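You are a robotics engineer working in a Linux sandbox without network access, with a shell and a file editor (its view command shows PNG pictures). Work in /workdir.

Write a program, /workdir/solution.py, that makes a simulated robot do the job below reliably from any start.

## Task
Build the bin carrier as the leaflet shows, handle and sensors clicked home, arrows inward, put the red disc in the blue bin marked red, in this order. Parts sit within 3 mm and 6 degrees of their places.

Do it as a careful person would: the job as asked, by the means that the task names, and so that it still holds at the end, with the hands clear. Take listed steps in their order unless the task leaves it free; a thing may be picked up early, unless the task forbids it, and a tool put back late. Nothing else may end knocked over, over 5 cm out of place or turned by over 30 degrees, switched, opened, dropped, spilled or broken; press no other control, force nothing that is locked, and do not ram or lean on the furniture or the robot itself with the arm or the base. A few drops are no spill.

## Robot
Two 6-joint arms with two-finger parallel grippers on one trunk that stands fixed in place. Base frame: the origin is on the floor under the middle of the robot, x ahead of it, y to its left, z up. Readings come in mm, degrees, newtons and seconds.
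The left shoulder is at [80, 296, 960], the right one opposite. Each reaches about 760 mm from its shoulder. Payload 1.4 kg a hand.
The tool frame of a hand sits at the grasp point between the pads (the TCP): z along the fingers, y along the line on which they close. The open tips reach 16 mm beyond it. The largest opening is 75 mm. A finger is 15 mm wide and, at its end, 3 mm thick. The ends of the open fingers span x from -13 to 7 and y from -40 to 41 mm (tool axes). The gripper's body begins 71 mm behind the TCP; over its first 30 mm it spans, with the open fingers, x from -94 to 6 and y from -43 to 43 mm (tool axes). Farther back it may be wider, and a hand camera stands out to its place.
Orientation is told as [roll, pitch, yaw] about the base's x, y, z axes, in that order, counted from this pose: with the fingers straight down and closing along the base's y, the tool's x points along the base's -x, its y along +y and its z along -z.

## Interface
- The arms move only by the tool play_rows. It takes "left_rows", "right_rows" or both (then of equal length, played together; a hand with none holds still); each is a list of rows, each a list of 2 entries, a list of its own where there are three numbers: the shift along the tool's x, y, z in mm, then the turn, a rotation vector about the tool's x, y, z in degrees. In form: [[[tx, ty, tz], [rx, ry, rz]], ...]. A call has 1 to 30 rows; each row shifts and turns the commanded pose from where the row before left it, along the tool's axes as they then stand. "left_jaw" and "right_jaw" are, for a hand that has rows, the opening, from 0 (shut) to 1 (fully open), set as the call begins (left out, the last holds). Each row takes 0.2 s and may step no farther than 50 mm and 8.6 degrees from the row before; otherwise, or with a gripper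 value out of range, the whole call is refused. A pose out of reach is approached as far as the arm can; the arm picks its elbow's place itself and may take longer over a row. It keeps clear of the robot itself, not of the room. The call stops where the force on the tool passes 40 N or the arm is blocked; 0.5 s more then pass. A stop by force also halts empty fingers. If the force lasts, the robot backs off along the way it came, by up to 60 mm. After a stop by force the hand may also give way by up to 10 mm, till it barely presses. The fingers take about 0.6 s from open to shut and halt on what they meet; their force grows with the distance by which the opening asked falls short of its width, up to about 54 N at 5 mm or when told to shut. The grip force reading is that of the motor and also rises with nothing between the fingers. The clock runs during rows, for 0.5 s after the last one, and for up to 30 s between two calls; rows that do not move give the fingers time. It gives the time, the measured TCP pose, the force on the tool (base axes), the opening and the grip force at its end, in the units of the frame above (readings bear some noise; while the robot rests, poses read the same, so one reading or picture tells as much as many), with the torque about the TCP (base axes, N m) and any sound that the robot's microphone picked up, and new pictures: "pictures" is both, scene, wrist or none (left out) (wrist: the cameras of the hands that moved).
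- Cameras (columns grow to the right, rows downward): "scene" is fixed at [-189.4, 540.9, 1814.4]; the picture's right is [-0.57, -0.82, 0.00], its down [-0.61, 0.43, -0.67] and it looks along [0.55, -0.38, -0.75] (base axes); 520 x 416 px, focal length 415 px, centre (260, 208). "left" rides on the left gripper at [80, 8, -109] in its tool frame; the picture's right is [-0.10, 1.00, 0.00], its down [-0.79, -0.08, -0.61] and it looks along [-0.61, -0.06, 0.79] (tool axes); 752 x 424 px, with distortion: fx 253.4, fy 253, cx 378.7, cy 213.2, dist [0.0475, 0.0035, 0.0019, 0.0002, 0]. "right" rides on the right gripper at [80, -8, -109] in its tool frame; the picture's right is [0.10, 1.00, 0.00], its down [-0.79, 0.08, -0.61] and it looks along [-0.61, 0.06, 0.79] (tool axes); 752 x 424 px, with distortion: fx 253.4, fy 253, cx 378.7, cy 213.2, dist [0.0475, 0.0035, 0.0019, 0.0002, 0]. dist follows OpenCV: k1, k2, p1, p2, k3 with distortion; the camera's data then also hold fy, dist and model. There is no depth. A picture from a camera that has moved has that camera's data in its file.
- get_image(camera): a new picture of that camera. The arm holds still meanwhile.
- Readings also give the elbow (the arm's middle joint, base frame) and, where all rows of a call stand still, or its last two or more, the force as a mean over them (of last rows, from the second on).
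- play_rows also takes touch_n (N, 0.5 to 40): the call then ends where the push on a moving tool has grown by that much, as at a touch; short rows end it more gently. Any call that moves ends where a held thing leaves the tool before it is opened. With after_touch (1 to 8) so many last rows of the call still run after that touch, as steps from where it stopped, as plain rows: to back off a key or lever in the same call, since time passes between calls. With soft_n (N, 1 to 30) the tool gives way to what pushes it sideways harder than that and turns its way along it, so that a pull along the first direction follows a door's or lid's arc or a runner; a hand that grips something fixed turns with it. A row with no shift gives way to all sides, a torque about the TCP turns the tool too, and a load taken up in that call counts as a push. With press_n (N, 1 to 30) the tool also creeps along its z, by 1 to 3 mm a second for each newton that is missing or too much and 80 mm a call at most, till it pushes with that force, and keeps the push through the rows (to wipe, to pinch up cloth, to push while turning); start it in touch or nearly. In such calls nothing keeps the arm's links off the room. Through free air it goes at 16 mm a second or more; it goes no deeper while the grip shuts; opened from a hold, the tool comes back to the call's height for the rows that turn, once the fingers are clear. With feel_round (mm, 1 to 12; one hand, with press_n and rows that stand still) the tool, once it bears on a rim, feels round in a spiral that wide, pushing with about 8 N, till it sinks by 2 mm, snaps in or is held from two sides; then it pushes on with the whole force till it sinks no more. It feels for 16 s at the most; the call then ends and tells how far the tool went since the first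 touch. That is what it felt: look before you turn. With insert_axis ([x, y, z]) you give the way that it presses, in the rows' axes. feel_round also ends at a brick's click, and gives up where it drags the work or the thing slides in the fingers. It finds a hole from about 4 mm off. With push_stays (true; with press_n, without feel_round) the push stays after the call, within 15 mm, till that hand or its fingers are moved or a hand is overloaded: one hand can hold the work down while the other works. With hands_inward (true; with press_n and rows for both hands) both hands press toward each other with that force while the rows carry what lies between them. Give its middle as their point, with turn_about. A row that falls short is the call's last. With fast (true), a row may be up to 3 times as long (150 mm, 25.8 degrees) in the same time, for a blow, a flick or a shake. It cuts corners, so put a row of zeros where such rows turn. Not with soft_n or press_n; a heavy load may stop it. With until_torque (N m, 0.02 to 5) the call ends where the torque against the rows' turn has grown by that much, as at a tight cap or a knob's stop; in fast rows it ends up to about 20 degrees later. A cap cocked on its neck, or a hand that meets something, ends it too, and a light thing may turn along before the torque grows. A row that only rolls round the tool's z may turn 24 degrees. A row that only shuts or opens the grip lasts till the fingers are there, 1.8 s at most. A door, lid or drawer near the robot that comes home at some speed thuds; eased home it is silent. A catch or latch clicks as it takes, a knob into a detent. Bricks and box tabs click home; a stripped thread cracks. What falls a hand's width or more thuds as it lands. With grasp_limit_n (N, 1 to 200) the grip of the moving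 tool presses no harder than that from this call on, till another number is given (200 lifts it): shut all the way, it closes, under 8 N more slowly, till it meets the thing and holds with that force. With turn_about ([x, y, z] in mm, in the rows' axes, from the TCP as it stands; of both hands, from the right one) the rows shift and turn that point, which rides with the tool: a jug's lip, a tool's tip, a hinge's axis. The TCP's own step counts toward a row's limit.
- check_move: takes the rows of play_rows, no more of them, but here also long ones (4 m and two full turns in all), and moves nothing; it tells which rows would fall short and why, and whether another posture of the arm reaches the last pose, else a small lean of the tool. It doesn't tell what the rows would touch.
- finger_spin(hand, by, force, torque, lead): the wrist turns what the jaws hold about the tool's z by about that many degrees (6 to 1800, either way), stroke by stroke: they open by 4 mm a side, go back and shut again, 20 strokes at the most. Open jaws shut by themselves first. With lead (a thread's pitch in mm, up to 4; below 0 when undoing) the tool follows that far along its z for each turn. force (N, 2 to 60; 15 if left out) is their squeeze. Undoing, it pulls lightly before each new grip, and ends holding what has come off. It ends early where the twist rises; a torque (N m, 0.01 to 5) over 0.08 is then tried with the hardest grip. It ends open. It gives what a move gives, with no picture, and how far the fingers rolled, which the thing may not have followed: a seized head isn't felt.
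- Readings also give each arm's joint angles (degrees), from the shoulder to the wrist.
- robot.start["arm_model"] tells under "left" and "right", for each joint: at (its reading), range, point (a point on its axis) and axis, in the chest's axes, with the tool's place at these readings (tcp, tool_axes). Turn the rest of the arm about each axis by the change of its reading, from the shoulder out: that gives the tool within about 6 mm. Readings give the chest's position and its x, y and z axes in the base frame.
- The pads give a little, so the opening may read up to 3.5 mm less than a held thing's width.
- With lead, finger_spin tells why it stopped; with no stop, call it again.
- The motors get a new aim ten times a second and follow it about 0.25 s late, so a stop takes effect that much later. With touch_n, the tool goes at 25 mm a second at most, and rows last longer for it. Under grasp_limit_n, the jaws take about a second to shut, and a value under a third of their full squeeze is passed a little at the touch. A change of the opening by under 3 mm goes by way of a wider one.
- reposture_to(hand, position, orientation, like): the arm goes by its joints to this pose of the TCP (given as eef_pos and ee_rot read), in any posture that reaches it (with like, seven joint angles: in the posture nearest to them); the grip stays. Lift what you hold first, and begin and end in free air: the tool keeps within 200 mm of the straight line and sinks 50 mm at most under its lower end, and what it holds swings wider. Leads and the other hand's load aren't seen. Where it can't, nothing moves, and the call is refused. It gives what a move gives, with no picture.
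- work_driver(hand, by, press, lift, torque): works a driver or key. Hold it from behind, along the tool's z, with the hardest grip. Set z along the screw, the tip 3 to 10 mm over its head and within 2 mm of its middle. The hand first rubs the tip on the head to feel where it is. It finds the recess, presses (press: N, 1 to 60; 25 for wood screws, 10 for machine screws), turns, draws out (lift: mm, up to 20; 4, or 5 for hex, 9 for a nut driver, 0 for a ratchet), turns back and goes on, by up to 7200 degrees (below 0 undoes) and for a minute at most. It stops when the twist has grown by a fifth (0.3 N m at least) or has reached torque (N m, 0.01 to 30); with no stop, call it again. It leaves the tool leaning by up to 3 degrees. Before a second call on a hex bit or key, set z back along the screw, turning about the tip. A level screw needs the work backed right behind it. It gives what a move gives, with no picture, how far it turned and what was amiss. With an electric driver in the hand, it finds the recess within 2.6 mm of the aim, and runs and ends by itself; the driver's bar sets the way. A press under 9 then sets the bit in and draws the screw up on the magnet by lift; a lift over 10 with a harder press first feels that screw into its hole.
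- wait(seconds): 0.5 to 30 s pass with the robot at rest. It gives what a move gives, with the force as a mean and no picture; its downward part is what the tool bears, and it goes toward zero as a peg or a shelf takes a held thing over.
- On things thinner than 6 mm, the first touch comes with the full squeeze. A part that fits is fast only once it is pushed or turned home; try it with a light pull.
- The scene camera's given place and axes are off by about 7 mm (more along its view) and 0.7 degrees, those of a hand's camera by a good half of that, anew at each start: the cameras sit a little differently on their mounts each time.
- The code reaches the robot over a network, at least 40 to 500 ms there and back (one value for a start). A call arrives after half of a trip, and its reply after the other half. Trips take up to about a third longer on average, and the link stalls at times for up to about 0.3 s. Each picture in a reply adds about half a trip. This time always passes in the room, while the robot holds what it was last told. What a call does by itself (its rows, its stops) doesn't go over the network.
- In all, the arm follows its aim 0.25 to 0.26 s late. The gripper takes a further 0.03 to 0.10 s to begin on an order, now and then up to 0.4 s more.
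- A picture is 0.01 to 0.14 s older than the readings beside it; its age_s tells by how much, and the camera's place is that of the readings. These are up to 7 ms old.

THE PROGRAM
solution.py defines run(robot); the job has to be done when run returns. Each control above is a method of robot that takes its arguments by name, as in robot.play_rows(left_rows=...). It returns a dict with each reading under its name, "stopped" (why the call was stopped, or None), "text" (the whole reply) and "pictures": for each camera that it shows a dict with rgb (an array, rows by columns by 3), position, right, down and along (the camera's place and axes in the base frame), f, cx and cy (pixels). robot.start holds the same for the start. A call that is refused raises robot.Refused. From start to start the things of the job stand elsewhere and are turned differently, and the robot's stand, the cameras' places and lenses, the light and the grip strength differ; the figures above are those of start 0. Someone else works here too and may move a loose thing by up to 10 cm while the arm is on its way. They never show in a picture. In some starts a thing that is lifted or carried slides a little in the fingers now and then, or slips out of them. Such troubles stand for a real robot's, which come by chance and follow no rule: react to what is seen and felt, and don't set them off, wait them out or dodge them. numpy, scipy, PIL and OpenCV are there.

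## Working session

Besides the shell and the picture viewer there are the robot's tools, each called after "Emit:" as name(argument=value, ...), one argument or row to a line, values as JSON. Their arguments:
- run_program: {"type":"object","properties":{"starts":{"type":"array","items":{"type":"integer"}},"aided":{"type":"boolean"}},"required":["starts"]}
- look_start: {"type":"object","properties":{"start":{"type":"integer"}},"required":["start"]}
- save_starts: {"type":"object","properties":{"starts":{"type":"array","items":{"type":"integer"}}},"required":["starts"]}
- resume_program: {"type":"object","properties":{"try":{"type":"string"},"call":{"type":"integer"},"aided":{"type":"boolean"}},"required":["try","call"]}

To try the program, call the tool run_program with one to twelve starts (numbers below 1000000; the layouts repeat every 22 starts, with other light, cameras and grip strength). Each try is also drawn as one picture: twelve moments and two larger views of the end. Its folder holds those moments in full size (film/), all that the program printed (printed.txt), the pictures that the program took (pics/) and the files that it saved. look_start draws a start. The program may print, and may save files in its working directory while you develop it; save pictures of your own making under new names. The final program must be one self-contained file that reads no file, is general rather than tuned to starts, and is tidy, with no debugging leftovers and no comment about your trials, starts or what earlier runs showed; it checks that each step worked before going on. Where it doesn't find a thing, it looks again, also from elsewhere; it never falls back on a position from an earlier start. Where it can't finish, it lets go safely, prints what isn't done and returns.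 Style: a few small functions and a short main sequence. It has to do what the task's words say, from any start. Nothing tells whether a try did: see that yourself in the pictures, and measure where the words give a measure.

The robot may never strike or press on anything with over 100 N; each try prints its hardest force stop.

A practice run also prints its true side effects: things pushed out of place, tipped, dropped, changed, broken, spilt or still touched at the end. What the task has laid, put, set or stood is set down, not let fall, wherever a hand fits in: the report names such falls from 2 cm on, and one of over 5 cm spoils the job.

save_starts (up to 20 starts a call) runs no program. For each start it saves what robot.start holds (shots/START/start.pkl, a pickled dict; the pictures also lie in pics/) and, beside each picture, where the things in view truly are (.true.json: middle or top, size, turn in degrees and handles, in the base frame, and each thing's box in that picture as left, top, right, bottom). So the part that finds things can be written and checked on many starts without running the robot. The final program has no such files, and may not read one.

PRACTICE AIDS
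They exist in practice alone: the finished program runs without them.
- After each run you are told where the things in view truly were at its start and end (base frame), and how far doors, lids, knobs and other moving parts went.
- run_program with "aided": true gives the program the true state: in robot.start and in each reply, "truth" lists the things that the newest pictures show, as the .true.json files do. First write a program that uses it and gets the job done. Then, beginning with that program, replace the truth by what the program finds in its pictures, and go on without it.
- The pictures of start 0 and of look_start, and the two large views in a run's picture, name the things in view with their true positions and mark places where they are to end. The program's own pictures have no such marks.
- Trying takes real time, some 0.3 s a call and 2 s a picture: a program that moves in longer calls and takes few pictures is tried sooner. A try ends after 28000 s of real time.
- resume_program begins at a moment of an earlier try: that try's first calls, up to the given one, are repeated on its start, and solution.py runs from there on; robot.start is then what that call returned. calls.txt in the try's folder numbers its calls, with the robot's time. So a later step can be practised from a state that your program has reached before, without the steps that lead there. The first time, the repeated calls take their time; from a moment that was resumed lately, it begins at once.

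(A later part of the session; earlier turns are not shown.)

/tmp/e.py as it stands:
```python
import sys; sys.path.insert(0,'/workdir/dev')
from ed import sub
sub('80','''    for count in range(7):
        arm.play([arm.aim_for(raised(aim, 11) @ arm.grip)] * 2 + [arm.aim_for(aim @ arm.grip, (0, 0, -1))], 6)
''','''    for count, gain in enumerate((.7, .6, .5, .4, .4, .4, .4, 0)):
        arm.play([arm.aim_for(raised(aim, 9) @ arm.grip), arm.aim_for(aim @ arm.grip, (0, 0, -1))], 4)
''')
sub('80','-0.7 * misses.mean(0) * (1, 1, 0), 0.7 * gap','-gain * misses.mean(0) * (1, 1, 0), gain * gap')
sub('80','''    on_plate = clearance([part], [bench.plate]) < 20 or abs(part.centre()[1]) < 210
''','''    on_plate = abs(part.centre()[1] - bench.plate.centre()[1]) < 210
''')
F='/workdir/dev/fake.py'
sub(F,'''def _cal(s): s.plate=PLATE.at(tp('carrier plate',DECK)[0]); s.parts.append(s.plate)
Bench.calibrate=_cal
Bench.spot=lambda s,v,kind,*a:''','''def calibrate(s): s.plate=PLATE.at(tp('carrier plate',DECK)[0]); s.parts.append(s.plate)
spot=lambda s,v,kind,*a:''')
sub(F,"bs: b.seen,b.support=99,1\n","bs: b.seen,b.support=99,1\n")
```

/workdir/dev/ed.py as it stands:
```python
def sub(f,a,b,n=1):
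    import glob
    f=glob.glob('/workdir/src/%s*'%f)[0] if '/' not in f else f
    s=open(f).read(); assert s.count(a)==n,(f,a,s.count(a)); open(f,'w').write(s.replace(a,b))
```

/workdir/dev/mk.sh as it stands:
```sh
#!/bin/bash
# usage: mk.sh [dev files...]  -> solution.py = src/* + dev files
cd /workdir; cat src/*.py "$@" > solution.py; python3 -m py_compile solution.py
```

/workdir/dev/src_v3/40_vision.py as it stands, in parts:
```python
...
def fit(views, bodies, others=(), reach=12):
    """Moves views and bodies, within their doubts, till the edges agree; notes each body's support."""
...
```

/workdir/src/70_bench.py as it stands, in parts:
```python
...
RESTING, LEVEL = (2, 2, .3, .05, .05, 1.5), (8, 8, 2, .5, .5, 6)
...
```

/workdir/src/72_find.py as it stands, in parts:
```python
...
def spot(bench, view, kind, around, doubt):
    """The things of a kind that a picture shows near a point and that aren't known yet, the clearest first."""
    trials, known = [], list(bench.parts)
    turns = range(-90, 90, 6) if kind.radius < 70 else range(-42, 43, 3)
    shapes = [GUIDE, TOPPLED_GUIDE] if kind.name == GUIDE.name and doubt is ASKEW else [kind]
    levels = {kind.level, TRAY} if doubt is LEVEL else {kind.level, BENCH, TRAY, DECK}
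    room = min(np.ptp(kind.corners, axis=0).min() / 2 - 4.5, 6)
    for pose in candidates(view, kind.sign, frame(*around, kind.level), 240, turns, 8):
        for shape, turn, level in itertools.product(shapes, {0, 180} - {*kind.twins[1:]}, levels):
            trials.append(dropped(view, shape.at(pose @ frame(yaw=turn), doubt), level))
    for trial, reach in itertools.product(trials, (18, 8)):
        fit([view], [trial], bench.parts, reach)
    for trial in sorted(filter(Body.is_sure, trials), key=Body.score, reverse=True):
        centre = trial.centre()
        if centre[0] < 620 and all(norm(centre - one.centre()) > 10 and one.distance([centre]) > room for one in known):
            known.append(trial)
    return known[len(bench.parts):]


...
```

```bash
cd /workdir && cat src/40_vision* src/45_search* src/50_kin* src/60_arm* src/70_bench*
```

```text
# ---------------------------------------------------------------- vision

class View:
    """A hand camera's picture without distortion; `pose` is that of the hand which took it."""

    def __init__(self, picture, pose, mount, hand):
        self.pose, self.mount, self.hand, self.doubt = pose, mount, hand, FIXED
        self.lens = np.array([[picture["f"], 0, picture["cx"]], [0, picture["fy"], picture["cy"]], [0, 0, 1]])
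        rgb = picture["rgb"].astype(np.float32)
        size = rgb.shape[1::-1]
        u, v = cv2.initUndistortRectifyMap(self.lens, np.array(picture["dist"], float), None, self.lens,
                                           size, cv2.CV_32FC1)
        self.rgb = cv2.remap(rgb, u, v, cv2.INTER_CUBIC, borderMode=cv2.BORDER_REPLICATE)
        self.valid = ((u > 2) & (v > 2) & (u < size[0] - 3) & (v < size[1] - 3)).astype(np.float32)
        self.smooth = cv2.GaussianBlur(self.rgb, (0, 0), 0.7)

    def eye(self):
        return self.pose @ self.mount

    def project(self, points):
        local = apply(inv(self.eye()), points)
        return (local / np.maximum(local[..., 2:], 1e-2))[..., :2] @ self.lens[:2, :2] + self.lens[:2, 2]

    def hits(self, points, things):
        """For each solid of (pose, solids) things: how far along the sight lines it begins, and its colour."""
        eye, entries, colours = self.eye()[:3, 3], [], []
        for pose, solids in things:
            start, rays = apply(inv(pose), eye), (points - eye) @ pose[:3, :3]
            for solid in (solid for solid in solids if len(solid.planes)):
                slope = solid.planes[:, :3] @ rays.T + 1e-9
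                cross = -(solid.planes[:, :3] @ start + solid.planes[:, 3])[:, None] / slope
                enter, leave = np.where(slope < 0, cross, 0).max(0), np.where(slope > 0, cross, np.inf).min(0)
                entries.append(np.where(enter < leave, enter, np.inf))
                colours.append(solid.contrast)
        return np.array(entries), np.array(colours)


def lookup(image, pixels):
    pixels = np.clip(pixels, -9, 9999).astype(np.float32)
    return cv2.remap(image, pixels[..., 0], pixels[..., 1], cv2.INTER_LINEAR)


def visible_edges(view, body, others):
    """The edge samples that should show: point on the body, outward normal in the picture, contrast."""
    spot, along, one, two, contrast, crease = np.split(body.samples, [3, 6, 9, 12, 15], axis=1)
    eye = apply(inv(body.pose), view.eye()[:3, 3])
    sight = spot - eye
    front_one, front_two = (sight * one).sum(1) < 0, (sight * two).sum(1) < 0
    rim = front_one != front_two
    outward = unit(np.cross(sight, along))
    outward *= np.sign((outward * (one + two)).sum(1, keepdims=True) + 1e-9)
    beside = spot + outward * norm(sight, axis=1, keepdims=True) * 0.01
    points = apply(body.pose, spot)
    keep = rim | (front_one & front_two & (crease[:, 0] > 0))
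    keep &= lookup(view.valid, view.project(points)[None])[0] > 0.99
    keep = np.flatnonzero(keep)
    things = [(other.pose, other.solids) for other in others] + [(view.pose, view.hand)]
    entries, colours = view.hits(apply(body.pose, np.r_[spot[keep], beside[keep]]), things)
    direct, past = np.split(entries, 2, axis=1)
    alike = unit(colours) @ unit(contrast[keep]).T > 0.99
    hidden = (direct < 0.998) | (rim[keep] & ((past < 0.93) | (alike & (past < np.inf))))
    keep = keep[~hidden.any(0)]
    pixels = view.project(points[keep])
    normal = unit(view.project(apply(body.pose, spot[keep] + along[keep] * 0.1)) - pixels)[:, ::-1] * (1, -1)
    normal *= np.sign((normal * (view.project(apply(body.pose, beside[keep])) - pixels)).sum(1, keepdims=True))
    return spot[keep], normal, contrast[keep] * rim[keep, None]


def seek_edges(view, pixels, normal, contrast, reach):
    """For each sample: the offset along its normal of the likeliest edge, and how clear that is (0 to 1)."""
    steps = np.arange(-reach - 2, reach + 3)
    track = pixels[:, None] + normal[:, None] * steps[:, None]
    side = normal[:, None, ::-1] * (1, -1)
    strip = sum(lookup(view.smooth, track + side * k) for k in (-1, 0, 1)) / 3
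    fall = strip[:, :-2] - strip[:, 2:]
    signed = np.einsum("nsc,nc->ns", fall, contrast)
    strength = np.where(contrast.any(1)[:, None], signed, np.abs(fall).mean(2))
    before, here, after = strength[:, :-2], strength[:, 1:-1], strength[:, 2:]
    clear = np.where((here >= before) & (here > after), np.maximum(here - 2, 0), 0)
    clear /= 8 + 0.08 * strip[:, 2:-2].mean(2)
    best = (np.sqrt(clear) * np.exp(-(steps[2:-2] / (reach + 1)) ** 2)).argmax(1)
    at = np.arange(len(best)), best
    bend = np.minimum(before[at] - 2 * here[at] + after[at], -1e-6)
    return steps[2:-2][best] + np.clip((before[at] - after[at]) / (2 * bend), -.5, .5), np.tanh(clear[at])


def edge_equations(view, body, edges, reach):
    """Weighted linear equations that pull the body's edges onto those of the picture."""
    spot, normal, contrast = edges
    points = apply(body.pose, spot)
    pixels = view.project(points)
    offset, clear = seek_edges(view, pixels, normal, contrast, reach)
    slope = np.stack([((view.project(points + 0.01 * axis) - pixels) * normal).sum(1) * 100
                      for axis in np.eye(3)], axis=1)
    by_body, by_view = (np.c_[slope, np.radians(np.cross(points - thing.pose[:3, 3], slope))]
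                        for thing in (body, view))
    return by_body, -by_view, offset, clear


def weakest_share(directions, found):
    """The share of the edges that were found, taken in the direction in which it is least."""
    directions = unit(directions)
    share = inv(directions.T @ directions + 0.5 * np.eye(2)) @ (directions.T * found) @ directions
    return np.linalg.eigvals(share).real.min()


def fit(views, bodies, others=(), reach=12):
    """Moves views and bodies, within their doubts, till the edges agree; notes each body's support."""
    things = list(views) + list(bodies)
    first = [thing.pose for thing in things]
    stiffness = np.concatenate([thing.doubt for thing in things]) ** -2.0
    pairs = list(itertools.product(range(len(views)), range(len(views), len(things))))
    for count, reach in enumerate([r for r in (24, 24, 18, 12, 12, 8, 6, 4, 3, 2, 2) if r <= reach]):
        if count % 2 == 0:
            edges = [visible_edges(things[i], things[j], list(bodies) + list(others)) for i, j in pairs]
        rows = [np.zeros((0, len(stiffness) + 3))]
        for (i, j), found in zip(pairs, edges):
            if len(found[0]):
                block = np.zeros((len(found[0]), len(stiffness) + 3))
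                block[:, 6 * j:6 * j + 6], block[:, 6 * i:6 * i + 6], block[:, -3], block[:, -2] = \
                    edge_equations(things[i], things[j], found, reach)
                block[:, -1] = j
                rows.append(block)
        rows = np.vstack(rows)
        slopes, offset, clear, owner = rows[:, :-3], rows[:, -3], rows[:, -2], rows[:, -1]
        back = np.concatenate([np.concatenate(gap(thing.pose, pose)) for thing, pose in zip(things, first)])
        left = offset
        for spread in (0.7 * reach, 0.35 * reach, 0.25 * reach):
            weighted = slopes.T * clear / (1 + (left / spread) ** 2) / (0.5 * reach) ** 2
            step = np.linalg.solve(weighted @ slopes + np.diag(stiffness), weighted @ offset + stiffness * back)
            left = offset - slopes @ step
        for thing, change in zip(things, step.reshape(-1, 2, 3)):
            thing.pose = nudged(thing.pose, *change)
    for j, body in enumerate(bodies, len(views)):
        found = ((np.abs(left) < 1.2) & (clear > 0.25))[owner == j]
        body.seen, body.support = found.sum(), weakest_share(slopes[owner == j, 6 * j:6 * j + 2], found)


def colour_map(view, colour):
    """How much each pixel has of a colour; the hand and the picture's rim count as plain."""
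    light = view.smooth.mean(2) + 20
    amount = np.maximum(view.smooth @ np.float32(COLOURS[colour]) / light - 0.25, 0)
    if colour in ("white", "black"):
        amount = np.log(light) * sum(COLOURS[colour])
    free = view.valid.copy()
    for solid in view.hand:
        outline = cv2.convexHull(view.project(apply(view.pose, solid.corners)).astype(np.int32))
        cv2.fillConvexPoly(free, outline, 0)
    free = cv2.erode(free, np.ones((7, 7)))
    return ((amount - np.median(amount[free > 0])) * free).astype(np.float32)


def candidates(view, sign, around, span, turns, count):
    """The poses near `around` at which the picture, seen from above, best shows a part's flat sign."""
    colour, height, patches = sign
    amount, cell = colour_map(view, colour), 1.5
    corners = np.vstack([outline for outline, _ in patches])
    low = corners.min(0) - 8
    template = np.zeros(((corners.max(0) + 8 - low) / cell).astype(int)[::-1] + 1, np.float32)
    for outline, value in patches:
        cv2.fillConvexPoly(template, cv2.convexHull(np.int32(np.round((outline - low) / cell))), value)
    template = cv2.GaussianBlur(template - template.mean(), (0, 0), 1)
    size = np.array(template.shape[::-1]) + int(2 * span / cell)
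    peaks = []
    for turn in turns:
        pose = around @ frame(yaw=turn)
        plane = inv(view.eye()) @ pose @ frame(*(low - span), height)
        above = cv2.warpPerspective(amount, view.lens @ (plane[:3, [0, 1, 3]] * (cell, cell, 1)), size,
                                    flags=cv2.WARP_INVERSE_MAP | cv2.INTER_LINEAR)
        match = np.maximum(cv2.matchTemplate(above, template, cv2.TM_CCORR), 0)
        match = np.sqrt(match) * np.maximum(cv2.matchTemplate(above, template, cv2.TM_CCOEFF_NORMED), 0)
        for row, column in np.argwhere((match == cv2.dilate(match, np.ones((9, 9)))) & (match > 0.3 * match.max())):
            peaks.append((match[row, column], pose, column * cell - span, row * cell - span))
    poses = []
    for _, pose, x, y in sorted(peaks, key=lambda peak: -peak[0])[:40 * count]:
        pose = pose @ frame(x, y)
        if all(norm(pose[:3, 3] - other[:3, 3]) > 12 for other in poses):
            poses.append(pose)
    return poses[:count]


# ---------------------------------------------------------------- kinematics

UPPER, FORE, BEND, WRIST, PALM, CRANK = 264.0, 252.2, 13.76, 74.0, 166.0, 44.3
LIMITS = np.array([[-147, 172], [-87, 117], [BEND + 8, 174], [-87.5, 87.5], [3, 177], [-117, 117]])
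SPRINGS = np.radians([80, 80, 80, 10, 10, 10]) * 1000


def forward(sign, joints):
    """The tool's pose for six joint angles; sign is 1 for the right arm and -1 for the left."""
    swing, shoulder, elbow, wrist, wave, roll = joints
    return (frame(60, -300 * sign, 960, yaw=sign * swing) @ frame(20, pitch=shoulder)
            @ frame(z=UPPER, pitch=elbow - BEND) @ frame(z=FORE, pitch=wrist + BEND)
            @ frame(z=WRIST, roll=sign * (wave - 90)) @ frame(z=PALM, yaw=sign * roll) @ frame(CRANK))


def joints_for(sign, pose):
    """The joint angles of a pose; out of reach, the elbow's angle falls below its limit."""
    across, fingers = pose[:3, 0], pose[:3, 2]
    x, y, z = pose[:3, 3] - PALM * fingers - CRANK * across - (60, -300 * sign, 960)
    swing = np.arctan2(y, x)
    out, aside = np.array([np.cos(swing), np.sin(swing), 0]), np.array([-np.sin(swing), np.cos(swing), 0])
    pitch = np.arctan2(fingers @ out, fingers[2]) % (2 * np.pi)
    far, high = np.hypot(x, y) - 20 - WRIST * np.sin(pitch), z - WRIST * np.cos(pitch)
    cosine = (far ** 2 + high ** 2 - UPPER ** 2 - FORE ** 2) / (2 * UPPER * FORE)
    elbow = np.arccos(np.clip(cosine, -1, 1))
    shoulder = np.arctan2(far, high) - np.arctan2(FORE * np.sin(elbow), UPPER + FORE * np.cos(elbow))
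    elbow += np.radians(BEND) - max(cosine - 1, 0)
    level = out * np.cos(pitch) - (0, 0, np.sin(pitch))
    roll = np.arctan2(np.cross(level, across) @ fingers, level @ across)
    wave = np.pi / 2 - sign * np.arcsin(np.clip(fingers @ aside, -1, 1))
    return np.degrees([sign * swing, shoulder, elbow, pitch - shoulder - elbow, wave, sign * roll])


def joint_effects(sign, joints):
    """How the tool shifts and turns for one degree of each joint (a 6 x 6 matrix)."""
    here = forward(sign, joints)
    return np.array([np.concatenate(gap(here, forward(sign, joints + step))) for step in 0.01 * np.eye(6)]).T * 100


# ---------------------------------------------------------------- arms

STILL = [[0, 0, 0], [0, 0, 0]]


class Arm:
    """One arm. `read` and `aim` are poses as the motors know them; `pose` is where the hand truly is."""

    def __init__(self, robot, side):
        self.robot, self.side, self.sign = robot, side, 1 if side == "right" else -1
        self.errors, self.local = np.zeros(9), np.zeros((2, 3))
        self.held, self.grip, self.taken, self.heard = None, None, None, ""
        self.note(robot.start)
        self.aim = self.read
        self.mount = self.find_mount(robot.start["pictures"][side])

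    def note(self, reply):
        self.read = frame(*reply[self.side + "_eef_pos"], *reply[self.side + "_ee_rot"]) @ tool(0, 0, 0)
        self.width = reply[self.side + "_gripper_width"]
        self.heard += "".join(text for text in reply["text"].splitlines() if text.startswith("heard"))
        if reply.get("stopped"):
            self.aim = self.read
        if self.held:
            self.held.pose = self.pose @ inv(self.grip)

    def hold(self, part, grip):
        self.held, self.grip, part.pose = part, grip, self.pose @ inv(grip)

    def is_empty(self):
        return self.width < 1.5

    def find_mount(self, picture):
        """Where the camera truly sits on the hand, from how it sees the fingers."""
        told = np.eye(4)
        told[:3] = np.transpose([picture[key] for key in ("right", "down", "along", "position")])
        told[:3, :3] = Rotation.from_matrix(told[:3, :3]).as_matrix()
        view = View(picture, np.eye(4), inv(self.read) @ told, [])
        hand = hand_body(self.width).at(np.eye(4), (6, 6, 6, .3, .3, .3))
        hand.solids = hand.solids[1:]
        fit([view], [hand], reach=24)
        return inv(hand.pose) @ view.mount

    def corrected(self, read, errors):
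        """The true pose for a reading, given six offsets of the joints and a shift."""
        return nudged(forward(self.sign, joints_for(self.sign, read) + errors[:6]), errors[6:])

    @property
    def pose(self):
        return nudged(self.corrected(self.read, self.errors), *self.local)

    def joints(self, pose):
        """The motors' angles that truly bring the hand to a pose."""
        return joints_for(self.sign, nudged(pose, -self.errors[6:] - self.local[0], -self.local[1])) - self.errors[:6]

    def margin(self, pose):
        """By how many degrees the joints stay within their limits at a pose."""
        return ((self.joints(pose)[:, None] - LIMITS) * (1, -1)).min()

    def reaching(self, pose, grip=np.eye(4)):
        """The hand's pose for a grip on a thing, with the thing tipped toward the shoulder as far as the reach needs."""
        axis = unit(np.cross(pose[:3, 3] - (60, -300 * self.sign, 0), (0, 0, 1)))
        hands = (nudged(pose, turn=axis * tilt) @ grip for tilt in range(50))
        return next((hand for hand in hands if self.margin(hand) > 0), pose @ grip)

    def bodies(self, pose):
        """The hand, and what it holds, at a pose."""
        return [hand_body(round(self.width)).at(pose)] + ([self.held.at(pose @ inv(self.grip))] if self.held else [])

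    def aim_for(self, pose, push=(0, 0, 0)):
        """The aim that keeps the springy arm at a pose while it bears its load and pushes with a force."""
        joints, wrench = np.clip(self.joints(pose), *LIMITS.T), np.r_[push, 0.0, 0, 0]
        if self.held:
            lever = apply(pose @ inv(self.grip), self.held.middle) - pose[:3, 3]
            wrench += self.held.weight * np.r_[0, 0, 1, np.radians(np.cross(lever, (0, 0, 1)))]
        joints += np.degrees(wrench @ joint_effects(self.sign, joints)) / SPRINGS
        return forward(self.sign, np.clip(joints, *LIMITS.T))

    def rows_through(self, aims, step):
        rows = []
        for aim in aims:
            for pose in line(self.aim, aim, step):
                rows.append([(self.aim[:3, :3].T @ change).tolist() for change in gap(self.aim, pose)])
                self.aim = pose
        return rows

    def play(self, aims, step=30, **options):
        rows = self.rows_through(aims, step)
        for first in range(0, len(rows), 30):
            reply = self.robot.play_rows(**{self.side + "_rows": rows[first:first + 30]}, **options)
            self.note(reply)
            if reply["stopped"]:
                raise Trouble(reply["stopped"])
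        return reply

    def move(self, pose, step=30, push=(0, 0, 0)):
        self.play([self.aim_for(pose, push)], step)

    def settle(self, pose, within=1.3, tries=5):
        """Moves to a pose, and makes up for the joints' friction."""
        aim, points = pose, apply(inv(self.grip), self.held.base) if self.held else [(0, 0, 10)]
        for count in range(tries):
            aim = nudged(aim, *np.multiply(gap(self.pose, pose), 0.7 if count else 0))
            self.move(aim, 15)
            misses = (apply(self.pose, points) - apply(pose, points)) * (1, 1, 0.5)
            if norm(misses, axis=1).max() < within * (1 + count / 6):
                break
        return aim

    def jaw(self, width, **options):
        self.play([self.aim] * 2, **{self.side + "_jaw": width / 75}, **options)

    def view(self):
        """A picture from the hand, taken after a moment of rest."""
        picture = self.play([self.aim], pictures="wrist")["pictures"][self.side]
        return View(picture, self.corrected(self.read, self.errors), self.mount, hand_body(self.width).solids[1:])


def play_together(aims):
    """Moves both arms to their aims at the same time."""
    rows = {arm.side + "_rows": arm.rows_through([aim], 12) for arm, aim in aims.items()}
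    count = max(map(len, rows.values()))
    reply = next(iter(aims)).robot.play_rows(**{key: some + [STILL] * (count - len(some)) for key, some in rows.items()})
    for arm in aims:
        arm.note(reply)
    if reply["stopped"]:
        raise Trouble(reply["stopped"])


# ---------------------------------------------------------------- keeping track of the bench

RESTING, LEVEL = (2, 2, .3, .05, .05, 1.5), (8, 8, 2, .5, .5, 6)
HELD, ASKEW = (1.5, 1.5, 1.5, 3, 3, 3), (4, 4, 4, 5, 5, 5)
SLIDES = list(itertools.product((0, 12, -12, 24, -24, 36, -36), (0, 8, 16)))


class Bench:
    """The two arms, and all things found so far."""

    def __init__(self, robot):
        self.robot, self.parts, self.plate = robot, [], None
        self.arms = self.right, self.left = Arm(robot, "right"), Arm(robot, "left")

    def other(self, arm):
        return self.left if arm is self.right else self.right

    def all(self, kind):
        """The parts of a kind that aren't mounted yet, the nearest to the plate first."""
        parts = [part for part in self.parts if part.name == kind.name]
        return sorted(parts, key=lambda part: norm(part.centre() - self.plate.centre()))

    def resting(self, but=None):
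        return [part for part in self.parts if part not in (but, self.right.held, self.left.held)]

    def obstacles(self, arm):
        return self.resting() + self.other(arm).bodies(self.other(arm).pose)

    def mount(self, part):
        """From now on the part counts as a piece of the plate."""
        place = inv(self.plate.pose) @ part.pose
        self.plate.shape(self.plate.solids + [solid.at(place) for solid in part.solids])
        self.parts.remove(part)

    def look(self, arm):
        """Takes a picture, and brings the hand's pose, the things in view and the grip up to date."""
        view, parts = arm.view(), self.resting()
        told, view.doubt = view.pose, (3, 3, 3, 1, 1, 1)
        bodies = self.obstacles(arm) + arm.bodies(view.pose)[1:]
        for reach in (18, 6):
            trials = [copy.copy(part) for part in parts]
            fit([view], trials, [body for body in bodies if body not in parts], reach)
            for part, trial in zip(parts, trials):
                part.seen, part.support = trial.seen, trial.support
                if part.is_sure() and reach == 6:
                    part.pose = trial.pose
            parts = [part for part in parts if part.is_sure()]
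        if parts:
            arm.local = np.array(gap(told, view.pose))
        view.pose, view.doubt = arm.pose, FIXED
        if arm.held:
            arm.hold(arm.held, self.seen_grip(arm, view) if arm.held.sign else arm.grip)
        return view

    def seen_grip(self, arm, view):
        """How the held part sits in the fingers; it may have slid down and turned between the pads."""
        trials = []
        for turn, drop in SLIDES:
            trials.append(arm.held.at(raised(view.pose @ frame(pitch=turn) @ inv(arm.grip), -drop), HELD))
            fit([view], trials[-1:], self.obstacles(arm))
            if trials[0].support > 0.7:
                break
        best = max(trials, key=Body.score)
        arm.held.seen, arm.held.support = best.seen, best.support
        return inv(best.pose) @ view.pose if best.is_sure() else arm.grip

    def room(self, arm, poses):
        """The least distance that the hand and its load keep from everything else along some poses."""
        return min((min(clearance(bodies, self.obstacles(arm)), *(body.bottom() - DECK for body in bodies))
                    for bodies in map(arm.bodies, poses)), default=30)

    def route(self, arm, goal, height, slant):
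        """Poses up to a height, across, and down to a goal, and how much room they lack."""
        legs = []
        for pose in (arm.pose, goal):
            top = nudged(pose, np.multiply((-slant, 0, 1), max(height - pose[2, 3], 0)))
            legs.append([arm.reaching(pose) for pose in line(pose, top, 25)])
        start, end = (np.clip(arm.joints(leg[-1]), *LIMITS.T) for leg in legs)
        across = [nudged(arm.corrected(forward(arm.sign, joints), arm.errors), *arm.local)
                  for joints in np.linspace(start, end, int(np.abs(end - start).max() / 4) + 2)[1:-1]]
        needed = 24 if arm.held and arm.held.weight else 14
        lack = max(needed - self.room(arm, across), 0) + max(7 - self.room(arm, legs[0] + legs[1]), 0)
        return legs[0] + across + legs[1][::-1] + [goal], lack

    def travel(self, arm, goal):
        """Takes the hand to a pose by the lowest way that is clear."""
        best, least = None, np.inf
        for height, slant in itertools.product(np.arange(min(arm.pose[2, 3], goal[2, 3]), 1130, 15), (0, 0.6)):
            way, lack = self.route(arm, goal, height, slant)
            if lack < least - 1:
                best, least = way, lack
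            if least <= 1:
                break
        arm.play([arm.aim_for(pose) for pose in best], 40)

    def park(self, arm):
        goal = tool(270, -330 * arm.sign, 1000, 10)
        if norm(gap(arm.pose, goal)[0]) > 30:
            self.travel(arm, goal)
```

```bash
cd /workdir && for f in log.py drop.py t4.py tools.py S.sh L.sh tr.py v.py ed.py e.py; do echo "=== $f"; cat dev/$f; done; ls runs
```

```text
=== log.py

import pickle, time, sys, traceback
np.set_printoptions(precision=1, suppress=True, linewidth=250)
_LOG=open('log.txt','w'); _N=[0]; _B=[None]; _GOAL=[None]
def _f(a):
    if isinstance(a,np.ndarray) and a.shape==(4,4):
        R=a[:3,:3] if a[2,2]>-.2 else a[:3,:3]@np.diag([-1,1,-1])
        return '<'+' '.join('%.1f'%v for v in np.r_[a[:3,3],Rotation.from_matrix(R).as_euler('xyz',degrees=True)])+'>'
    if isinstance(a,np.ndarray) and a.ndim==0: return _f(float(a))
    if isinstance(a,(list,tuple,np.ndarray)): return '['+' '.join(map(_f,a))+']'
    if isinstance(a,(float,np.floating)): return '%.1f'%a
    if isinstance(a,Body): return a.name
    if isinstance(a,Arm): return a.side
    return str(a)
def log(*a): print(_N[0],*map(_f,a),file=_LOG,flush=True)
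def _draw(view,bodies):
    im=(255*(np.clip(view.rgb,0,255)/255)**0.75).astype(np.uint8)
    for b in bodies:
        spot,n,c=visible_edges(view,b,list(bodies))
        if not len(spot): continue
        px=view.project(apply(b.pose,spot)); off,cl=seek_edges(view,px,n,c,2)
        for p,o,k in zip(px,off,cl):
            cv2.circle(im,tuple(np.round(p*16).astype(int)),4,(0,255,0) if abs(o)<1.2 and k>.25 else (255,0,255),-1,cv2.LINE_AA,4)
    return im[::-1,::-1,::-1]
def _stack():
    f=sys._getframe(2); n=[]
    while f and f.f_code.co_name!='run':
        if f.f_code.co_name[0] not in '_<' and f.f_code.co_name not in ('play',): n.append(f.f_code.co_name)
        f=f.f_back
    return '.'.join(n[2::-1])
def _off(arm):
    if arm.held and _GOAL[0] is not None: return ['off',np.concatenate(gap(_GOAL[0],arm.held.pose))]
    return []
class Spy:
    def __init__(s,robot): s.r=robot; s.start=robot.start; s.Refused=robot.Refused; s.truth=None; s.last=robot.start
    def __getattr__(s,name):
        def call(**k):
            _N[0]+=1
            r=getattr(s.r,name)(**k)
            if k.get('pictures')=='wrist': s.pic=next(iter(r['pictures'].values())); s.truth=r.get('truth')
            odd=[t for t in r['text'].split('\n') if not t.startswith(('time_s','left','right','chest','stops so')) and t.strip()] if name!='get_image' else []
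            if odd or r.get('stopped'): log('!!',r.get('stopped'),str(odd)[:400])
            if 'time_s' in r: s.last=r
            return r
        return call
_note=Arm.note
def _spynote(self,reply):
    _note(self,reply)
    if _B[0] and 'view' not in _stack(): log('   ',_stack(),self.side[0],self.pose,'w',self.width,'F',reply[self.side+'_ft_force'],*_off(self))
Arm.note=_spynote
_init=Bench.__init__
def _spyinit(self,robot): _init(self,Spy(robot)); _B[0]=self
Bench.__init__=_spyinit
def _pack(p): return dict(name=p.name,pose=p.pose,own={k:v for k,v in vars(p).items() if k in ('doubt','level','free','home')},extra=[(s.corners,s.style) for s in p.solids[len(PLATE.solids):]] if p.name=='plate' else [])
def _unpack(d):
    K={k.name:k for k in [PLATE,GUIDE,SENSOR,HANDLE,DISC,DISC_POST,SHIELD,*BINS.values()]}
    p=K[d['name']].at(d['pose']); vars(p).update(d['own']); p.doubt=RESTING if p.doubt==RESTING else p.doubt
    if d['extra']: p.shape(p.solids+[Solid(c,*s) for c,s in d['extra']])
    return p
def state_of(b): return dict(arms=[{k:v for k,v in vars(a).items() if k!='robot'}|dict(held=b.parts.index(a.held) if a.held else None) for a in b.arms],parts=[_pack(p) for p in b.parts],n=_N[0],goal=_GOAL[0],own={k:v for k,v in vars(b).items() if k not in ('robot','parts','plate','arms','left','right')})
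def bench_of(st,robot):
    b=Bench.__new__(Bench); b.robot=robot; b.parts=[_unpack(d) for d in st['parts']]; vars(b).update(st['own'])
    b.plate=next((p for p in b.parts if p.name=='plate'),None); arms=[]
    for d in st['arms']:
        a=Arm.__new__(Arm); a.__dict__.update(d); a.robot=robot
        a.held=None if d['held'] is None else b.parts[d['held']]; arms.append(a)
    b.arms=b.right,b.left=tuple(arms)
    return b
_look=Bench.look
def _spylook(self,arm,*a,**k):
    before=state_of(self)
    try: v=_look(self,arm,*a,**k)
    finally: pickle.dump(dict(pic=self.robot.pic,before=before,after=state_of(self),truth=self.robot.truth,side=arm.side),open('v%03d.pkl'%_N[0],'wb'))
    log('  look',arm.side[0],'local',arm.local.ravel(),' '.join('%s:%.2f/%d'%(p.name[:2] if 'bin' not in p.name else p.name[0].upper(),p.support,p.seen) for p in self.parts if p.seen>8),*_off(arm),*(['grip',arm.grip] if arm.held else []))
    cv2.imwrite('v%03d.jpg'%_N[0],_draw(v,self.parts),[1,88])
    return v
Bench.look=_spylook
def _wrap(name,after):
    f=globals()[name]
    def _w(*a,**k):
        r=f(*a,**k); after(r,*a); return r
    globals()[name]=_w
def _planned(r,*a): _GOAL[0]=r.place; log('## PLAN t=%.0f cpu=%.0f'%(_B[0].robot.last.get('time_s',0),time.process_time()),*r)
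_wrap('plan',_planned)
_wrap('watch_shield',lambda r,b,arm:log('## WATCH',arm.grip,*_off(arm)))
_wrap('find_shield',lambda r,b,*a:[log('## FOUND',p.name,p.pose,'%.2f'%p.support) for p in b.parts if _N[0]<60])
def _homed(r,b,k,s):
    p=k; s=inv(b.plate.pose)@s; d=inv(b.plate.pose)@p.pose
    if norm(d[:3,3]-s[:3,3])<50: log('## HOME',r,p.name,d[:3,3]-s[:3,3],d,'%.2f/%d'%(p.support,p.seen))
_wrap('is_home',_homed)
_wrap('find_again',lambda r,b,*a:log('## REFOUND',b.parts[-1],b.parts[-1].pose,'%.2f/%d'%(b.parts[-1].support,b.parts[-1].seen)))
_wrap('least_squares',lambda r,*a:log('## CAL',r.cost,len(r.fun),r.x))
_print=print
def print(*a,**k):
    _print(*a,**k)
    if 'file' not in k: log('## PRINT',*a)
def resumed(robot):
    import base64
    st=pickle.loads(base64.b64decode(STATE)); _N[0]=st['n']; _GOAL[0]=st['goal']; _B[0]=bench_of(st,Spy(robot)); return _B[0]
=== drop.py

import random
_rng=random.Random(); _DROPS=collections.Counter()
DROP={'guide':2}
_play=Arm.play
def _dropplay(self,aims,step=30,**o):
    if self.held and step==40 and 'hands' not in _stack() and 'tip_over' not in _stack():
        key=(self.held.name,len(_B[0].parts))
        if _DROPS[key]<DROP.get(self.held.name,0) and len(aims)>5:
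            _DROPS[key]+=1
            k=_rng.randrange(2,len(aims)-2)
            _play(self,aims[:k],step)
            log('## DROP',self.held.pose)
            with contextlib.suppress(Trouble): _play(self,aims[k:k+2],step,**{self.side+'_jaw':(self.width+5)/75})
            with contextlib.suppress(Trouble): self.jaw(0)
            raise Trouble('test drop')
    return _play(self,aims,step,**o)
Arm.play=_dropplay
_init2=Bench.__init__
def _seed(self,robot): _rng.seed(str(robot.start['left_eef_pos'])); _init2(self,robot)
Bench.__init__=_seed
STEPS=STEPS[:5]; BIN_STEPS=[]
def print(*a,**k):
    if 'file' in k: _print(*a,**k)
    else: log('## PRINT',*a)
=== t4.py
exec(open('/workdir/dev/tools.py').read())
import re
for run in sys.argv[1:]:
  r,s=run.split('.')
  for l in open(f'/workdir/runs/{int(r):03d}_start{s}/log.txt'):
    if 'REFOUND guide' in l:
        n=int(l.split()[0]); b,arm,d=vload(run,n,'after')
        xy=[float(v) for v in re.search(r'<(\S+) (\S+)',l).groups()]
        v=arm.view(); v.pose=arm.pose
        f=spot(b,v,GUIDE,xy,ASKEW)
        T=d['truth']; T=T['things'] if isinstance(T,dict) else T
        pl=[t for t in T if t['name']=='carrier plate']
        A=b.plate.pose@inv(frame(*pl[0]['centre'][:2],DECK,yaw=pl[0]['yaw']+90)) if pl else np.eye(4)
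        t=min((t for t in T if t['name']=='bin guide'),key=lambda t:norm(apply(A,t['centre'])[:2]-xy))
        P(run,n,'true z',t['centre'][2],'tilt',t['tilt'],[[ 'side' if p.grips[0].width==20 else 'up',p.centre()-apply(A,t['centre']),tilt_of(p.pose),'%.2f/%d'%(p.support,p.seen)] for p in f])
=== tools.py
import glob,pickle,os,sys,json
for _f in sorted(glob.glob('/workdir/src/*.py')): exec(compile(open(_f).read(),_f,'exec'))
np.set_printoptions(precision=1, suppress=True, linewidth=250)
_s=open('/workdir/dev/log.py').read()
exec(_s[_s.index('def _f('):_s.index('def log(')]); exec(_s[_s.index('def _draw('):_s.index('def _stack(')]); exec(_s[_s.index('def _pack('):_s.index('_look=Bench.look')])
def P(*a): print(*map(_f,a))
class Replay:
    def __init__(s,d): s.d=d
Arm.play=lambda a,*_,**k:{'pictures':{a.side:a.robot.d['pic']}}
def vload(run,n,when='before'):
    r,s=str(run).split('.'); d=pickle.load(open(f'/workdir/runs/{int(r):03d}_start{s}/v{n:03d}.pkl','rb'))
    b=bench_of(d[when],Replay(d)); return b,getattr(b,d['side']),d
def show(*ims,cols=2):
    ims=list(ims)
    while len(ims)%cols and len(ims)>1: ims.append(ims[0]*0)
    cv2.imwrite('/workdir/pics/a.png',np.vstack([np.hstack(ims[i:i+cols]) for i in range(0,len(ims),cols)]))
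=== S.sh
#!/bin/bash
# summary of a run batch
for d in /workdir/runs/$(printf %03d $1)_start${2:-*}; do echo "== $(basename $d)"; python3 - $d <<'PY'
import sys,re
out=[];last=0
for l in open(sys.argv[1]+'/log.txt'):
    n=int(l.split()[0]) if l[0].isdigit() else last
    l=l.replace('-0.0','0').replace('.0 ',' ').strip()
    if '## HOME' in l:
        m=re.search(r'HOME (\w+) (\w+).*?(\[.*?\]).*> (\S+)',l); out.append('%s%s+%d%s%s'%('' if m[1]=='True' else 'NOT ',m[2][:3],n-last,m[3],m[4][1:4])); last=n
    elif '## CAL' in l: out.append(' '.join(l.split()[2:5]))
    elif '## PRINT' in l or '## REFOUND' in l or ('!!' in l and "['heard: snap']" not in l): out.append('\n   '+l[:130]+'\n  ')
print('  ',' '.join(out).replace('\n   \n','\n'))
PY
done
=== L.sh
#!/bin/bash
# L.sh run.start from to
r=${1%.*}; s=${1#*.}
awk -v a=$2 -v b=$3 '$1>=a && $1<=b' /workdir/runs/$(printf %03d $r)_start$s/log.txt | sed 's/  */ /g; s/install_shield\.//; s/install\.//; s/-0\.0/0/g; s/\.0 / /g' | cut -c1-${4:-190}
=== tr.py
# truth of parts in the plate frame over a run: tr.py 13.1 name [from]
exec(open('/workdir/dev/tools.py').read())
r,s=sys.argv[1].split('.')
for f in sorted(glob.glob(f'/workdir/runs/{int(r):03d}_start{s}/v*.pkl')):
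    if int(f[-7:-4])<int(sys.argv[3]): continue
    d=pickle.load(open(f,'rb')); T=d['truth']
    if not T: continue
    T=T['things'] if isinstance(T,dict) else T
    pl=[t for t in T if t['name']=='carrier plate']
    if not pl: continue
    A=inv(frame(*pl[0]['centre'][:2],DECK,yaw=pl[0]['yaw']+90))
    P(f[-7:-4],pl[0]['centre'][:2],pl[0]['yaw'],[apply(A,t['centre']) for t in T if sys.argv[2] in t['name'] and 'centre' in t])
=== v.py
import sys,cv2,numpy as np,glob
# v.py run:n[:x,y,w,h,scale] ...
ims=[]
for a in sys.argv[1:]:
    p=a.split(':'); r,s=p[0].split('.'); f=f'/workdir/runs/{int(r):03d}_start{s}/'
    if p[1].endswith('r'):
        import pickle; im=pickle.load(open(f+'v%03d.pkl'%int(p[1][:-1]),'rb'))['pic']['rgb'][::-1,::-1,::-1]; im=(255*(im/255)**.7).astype(np.uint8)
    else: im=cv2.imread(f+'v%03d.jpg'%int(p[1]))
    if len(p)>2:
        x,y,w,h,sc=map(float,p[2].split(',')); im=cv2.resize(im[int(y):int(y+h),int(x):int(x+w)],None,fx=sc,fy=sc,interpolation=cv2.INTER_CUBIC)
    ims.append(im)
H=max(i.shape[0] for i in ims);W=max(i.shape[1] for i in ims); cols=max(1,min(len(ims),1560//W))
ims=[cv2.copyMakeBorder(i,0,H-i.shape[0],0,W-i.shape[1],0) for i in ims]
while len(ims)%cols: ims.append(ims[0]*0)
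cv2.imwrite('/workdir/pics/a.png',np.vstack([np.hstack(ims[i:i+cols]) for i in range(0,len(ims),cols)]))
=== ed.py
def sub(f,a,b,n=1):
    import glob
    f=glob.glob('/workdir/src/%s*'%f)[0] if '/' not in f else f
    s=open(f).read(); assert s.count(a)==n,(f,a,s.count(a)); open(f,'w').write(s.replace(a,b))
=== e.py
exec(open('/workdir/dev/ed.py').read())
sub('72','{kind.level, TRAY}):','levels):')
sub('72','''else [kind]
''','''else [kind]
    levels = {kind.level, TRAY} if doubt is LEVEL else {kind.level, BENCH, TRAY, DECK}
    room = min(np.ptp(kind.corners, axis=0).min() / 2 - 4.5, 6)
''')
sub('72','one.distance([centre]) > -2','one.distance([centre]) > room')
002_start0
003_start0
004_start0
005_start0
006_start1
006_start13
006_start14
006_start6
007_start0
007_start1
008_start1
009_start1
010_start1
011_start6
011_start9
012_start0
012_start1
012_start13
012_start14
012_start6
012_start9
013_start1
013_start13
013_start2
013_start6
014_start1
015_start1
016_start13
016_start2
016_start3
016_start4
016_start5
016_start7
017_start0
018_start10
018_start11
018_start15
018_start16
018_start17
018_start18
018_start19
018_start8
019_start18
019_start19
019_start8
```

```bash
cd /workdir && cp -r src dev/src_v4 && time python3 dev/t4.py 19.8 19.18 19.19 | cut -c1-220
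```

```text
19.8 81 true z 876.0 tilt 176 [[up [1.3 -0.2 -1.8] 4.7 0.67/153]]
19.8 100 true z 876.0 tilt 176 [[up [1.3 -1.3 -1.6] 3.9 0.66/142]]
19.8 118 true z 877.0 tilt 90 [[side [1.7 3.0 -3.7] 5.3 0.74/150]]
19.8 148 true z 873.0 tilt 90 [[side [1.2 -1.9 -2.2] 2.4 0.90/151]]
19.8 171 true z 872.0 tilt 0 [[up [1.5 0.6 -1.9] 1.0 0.85/157]]
19.8 216 true z 877.0 tilt 5 [[up [2.3 -0.8 -2.5] 6.0 0.98/124] [side [-4.7 -0.5 12.4] 1.2 0.87/101]]
19.8 231 true z 877.0 tilt 5 [[up [1.7 1.2 -2.5] 6.3 0.87/146]]
19.8 254 true z 876.0 tilt 4 [[up [1.5 1.1 -1.6] 5.1 0.88/166] [up [47.1 -69.1 -14.3] 14.1 0.66/90]]
19.8 302 true z 876.0 tilt 4 [[up [4.2 -3.6 -5.8] 14.2 0.78/155] [side [-3.9 0.2 9.7] 10.4 0.72/125]]
19.8 322 true z 872.0 tilt 0 [[up [3.4 3.7 -6.5] 16.1 0.84/159]]
19.8 371 true z 866.0 tilt 0 [[up [4.5 -1.7 -3.5] 8.0 0.98/142] [side [-3.3 1.0 11.8] 7.7 0.87/119]]
19.8 390 true z 866.0 tilt 0 [[up [2.4 0.6 -0.9] 0.4 0.98/146]]
19.18 89 true z 876.0 tilt 4 [[up [2.0 -3.0 -4.0] 13.0 0.58/143]]
19.18 108 true z 876.0 tilt 5 [[up [0.9 1.6 -0.9] 9.1 0.98/153] [side [-7.0 -1.3 14.3] 7.1 0.87/131]]
19.18 151 true z 877.0 tilt 5 [[up [1.2 -1.8 -1.5] 6.7 0.67/141]]
19.18 173 true z 876.0 tilt 4 [[up [2.3 1.9 -2.7] 10.1 0.78/148]]
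19.18 219 true z 861.0 tilt 90 [[side [-3.3 1.1 2.4] 2.1 0.72/103]]
19.18 249 true z 872.0 tilt 180 [[up [3.8 5.5 -7.2] 18.9 0.80/163] [side [-2.9 0.2 7.5] 16.3 0.68/133]]
19.18 293 true z 867.0 tilt 90 [[side [1.0 -4.0 -7.4] 15.6 0.71/143]]
19.18 308 true z 867.0 tilt 90 [[side [-1.4 -0.3 2.2] 1.5 0.77/143]]
19.18 337 true z 872.0 tilt 180 [[up [0.8 -1.9 -3.7] 2.3 0.92/127] [side [-6.6 87.6 16.4] 1.9 0.87/112]]
19.19 85 true z 870.0 tilt 96 [[side [2.5 0.3 -1.6] 6.1 0.80/142]]
19.19 111 true z 873.0 tilt 90 [[side [-1.7 -0.5 0.9] 1.2 0.79/131]]
19.19 142 true z 873.0 tilt 90 [[side [27.2 -6.5 -10.3] 16.4 0.61/101]]
19.19 169 true z 873.0 tilt 90 [[up [9.5 0.6 -16.3] 6.5 0.58/144]]
19.19 199 true z 873.0 tilt 90 [[side [1.3 3.0 -3.0] 2.6 0.80/145]]
19.19 224 true z 873.0 tilt 90 [[side [2.7 -5.3 -6.8] 5.7 0.78/139]]
19.19 255 true z 872.0 tilt 0 [[up [3.3 0.3 -3.9] 0.9 0.98/172]]
19.19 277 true z 872.0 tilt 0 [[up [-0.2 0.0 -1.5] 4.8 0.96/170] [side [-8.1 2.3 14.0] 6.0 0.65/133]]
19.19 328 true z 866.0 tilt 138 [[up [-13.6 12.5 23.9] 21.8 0.70/100] [up [-2.5 2.4 3.1] 13.2 0.59/72]]
19.19 350 true z 877.0 tilt 175 [[up [0.5 1.1 -0.3] 4.4 0.98/144] [side [-7.4 -0.3 15.4] 1.1 0.96/113]]
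19.19 395 true z 876.0 tilt 4 [[up [1.8 -1.6 -2.9] 10.9 0.94/168] [side [-5.8 1.8 11.6] 9.0 0.81/137]]
19.19 414 true z 872.0 tilt 0 [[up [1.1 1.7 -1.8] 6.2 0.98/145] [side [-5.5 -1.3 14.0] 7.0 0.87/123] [side [80.6 -136.5 1.1] 34.0 0.55/93]]
19.19 457 true z 870.0 tilt 0 [[up [2.9 -1.1 -2.5] 8.5 0.98/155] [side [-6.1 2.3 13.7] 8.2 0.87/130]]
19.19 474 true z 870.0 tilt 0 [[up [1.4 1.0 -0.1] 0.4 0.98/164]]
real	1m14.901s
user	1m15.748s
sys	0m0.517s
```

```bash
cd /workdir && cat > dev/e.py <<'EOF'
exec(open('/workdir/dev/ed.py').read())
sub('72','''    for trial, reach in itertools.product(trials, (18, 8)):
        fit([view], [trial], bench.parts, reach)
    for trial in sorted''','''    for trial in trials:
        for reach, trial.doubt in [(18, LEVEL), (8, doubt)]:
            fit([view], [trial], bench.parts, reach)
    for trial in sorted''')
EOF
python3 dev/e.py; time python3 dev/t4.py 19.8 19.18 19.19 | cut -c1-160
```

```text
19.8 81 true z 876.0 tilt 176 [[up [1.3 -0.2 -2.0] 4.4 0.64/152]]
19.8 100 true z 876.0 tilt 176 [[up [1.6 -1.8 -2.3] 4.2 0.66/143]]
19.8 118 true z 877.0 tilt 90 [[side [1.7 2.6 -3.2] 4.4 0.73/148]]
19.8 148 true z 873.0 tilt 90 [[side [2.1 -3.9 -4.2] 3.6 0.88/150]]
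19.8 171 true z 872.0 tilt 0 [[up [0.9 -0.2 -1.1] 0.6 0.85/157]]
19.8 216 true z 877.0 tilt 5 [[up [2.1 -0.7 -2.0] 5.6 0.98/123]]
19.8 231 true z 877.0 tilt 5 [[up [1.8 1.2 -2.7] 6.2 0.91/147]]
19.8 254 true z 876.0 tilt 4 [[up [0.8 0.1 -0.3] 4.3 0.88/166] [up [46.5 -69.3 -13.6] 11.1 0.65/93] [side [-24.7 236.5 -14.7] 1.3 0.85/40]]
19.8 302 true z 876.0 tilt 4 [[up [3.9 -3.4 -5.4] 13.4 0.75/152]]
19.8 322 true z 872.0 tilt 0 [[up [1.2 -0.4 -1.6] 0.6 0.90/150]]
19.8 371 true z 866.0 tilt 0 [[up [3.5 -0.1 -1.3] 0.6 0.98/142]]
19.8 390 true z 866.0 tilt 0 [[up [2.4 0.6 -0.8] 0.4 0.98/146]]
19.18 89 true z 876.0 tilt 4 [[up [1.5 -2.9 -3.5] 12.6 0.63/145]]
19.18 108 true z 876.0 tilt 5 [[up [1.2 1.7 -1.7] 9.0 0.98/154]]
19.18 151 true z 877.0 tilt 5 [[up [1.2 -1.8 -1.5] 6.7 0.67/141]]
19.18 173 true z 876.0 tilt 4 [[up [2.0 1.8 -2.3] 9.7 0.80/147]]
19.18 219 true z 861.0 tilt 90 [[side [-0.4 -0.3 -0.2] 3.4 0.71/109]]
19.18 249 true z 872.0 tilt 180 [[up [0.8 0.7 -1.2] 1.7 0.91/160]]
19.18 293 true z 867.0 tilt 90 [[side [-2.5 0.8 0.1] 2.0 0.71/131]]
19.18 308 true z 867.0 tilt 90 [[side [-1.5 -0.4 2.4] 1.3 0.80/144]]
19.18 337 true z 872.0 tilt 180 [[up [0.8 -1.8 -3.6] 2.1 0.92/127] [side [-6.2 87.7 15.6] 1.4 0.96/113]]
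19.19 85 true z 870.0 tilt 96 [[side [2.6 0.4 -1.5] 5.7 0.77/141]]
19.19 111 true z 873.0 tilt 90 [[side [-1.8 -0.6 1.0] 1.1 0.79/131]]
19.19 142 true z 873.0 tilt 90 [[side [7.9 -6.2 -10.3] 15.9 0.69/98]]
19.19 169 true z 873.0 tilt 90 [[side [6.7 0.5 -3.8] 4.7 0.68/135]]
19.19 199 true z 873.0 tilt 90 [[side [1.4 2.8 -2.8] 2.1 0.77/144]]
19.19 224 true z 873.0 tilt 90 [[side [1.2 -2.0 -3.1] 1.6 0.73/138]]
19.19 255 true z 872.0 tilt 0 [[up [3.0 0.3 -3.6] 0.8 0.98/172]]
19.19 277 true z 872.0 tilt 0 [[up [-0.2 0.1 -1.3] 4.7 0.96/170]]
19.19 328 true z 866.0 tilt 138 [[up [-11.0 10.0 18.6] 19.5 0.62/84]]
19.19 350 true z 877.0 tilt 175 [[up [0.5 1.1 -0.3] 4.3 0.98/144]]
19.19 395 true z 876.0 tilt 4 [[up [1.4 -1.4 -2.2] 10.5 0.94/168]]
19.19 414 true z 872.0 tilt 0 [[up [1.4 1.8 -2.5] 6.0 0.98/145] [side [-6.1 -1.3 13.3] 5.9 0.86/122]]
19.19 457 true z 870.0 tilt 0 [[up [2.7 -1.0 -2.0] 8.3 0.98/155]]
19.19 474 true z 870.0 tilt 0 [[up [1.4 1.0 -0.1] 0.4 0.98/164]]
real	1m14.022s
user	1m14.796s
sys	0m0.524s
```

```bash
cd /workdir && dev/mk.sh dev/log.py dev/drop.py
```

```text
(no output)
```

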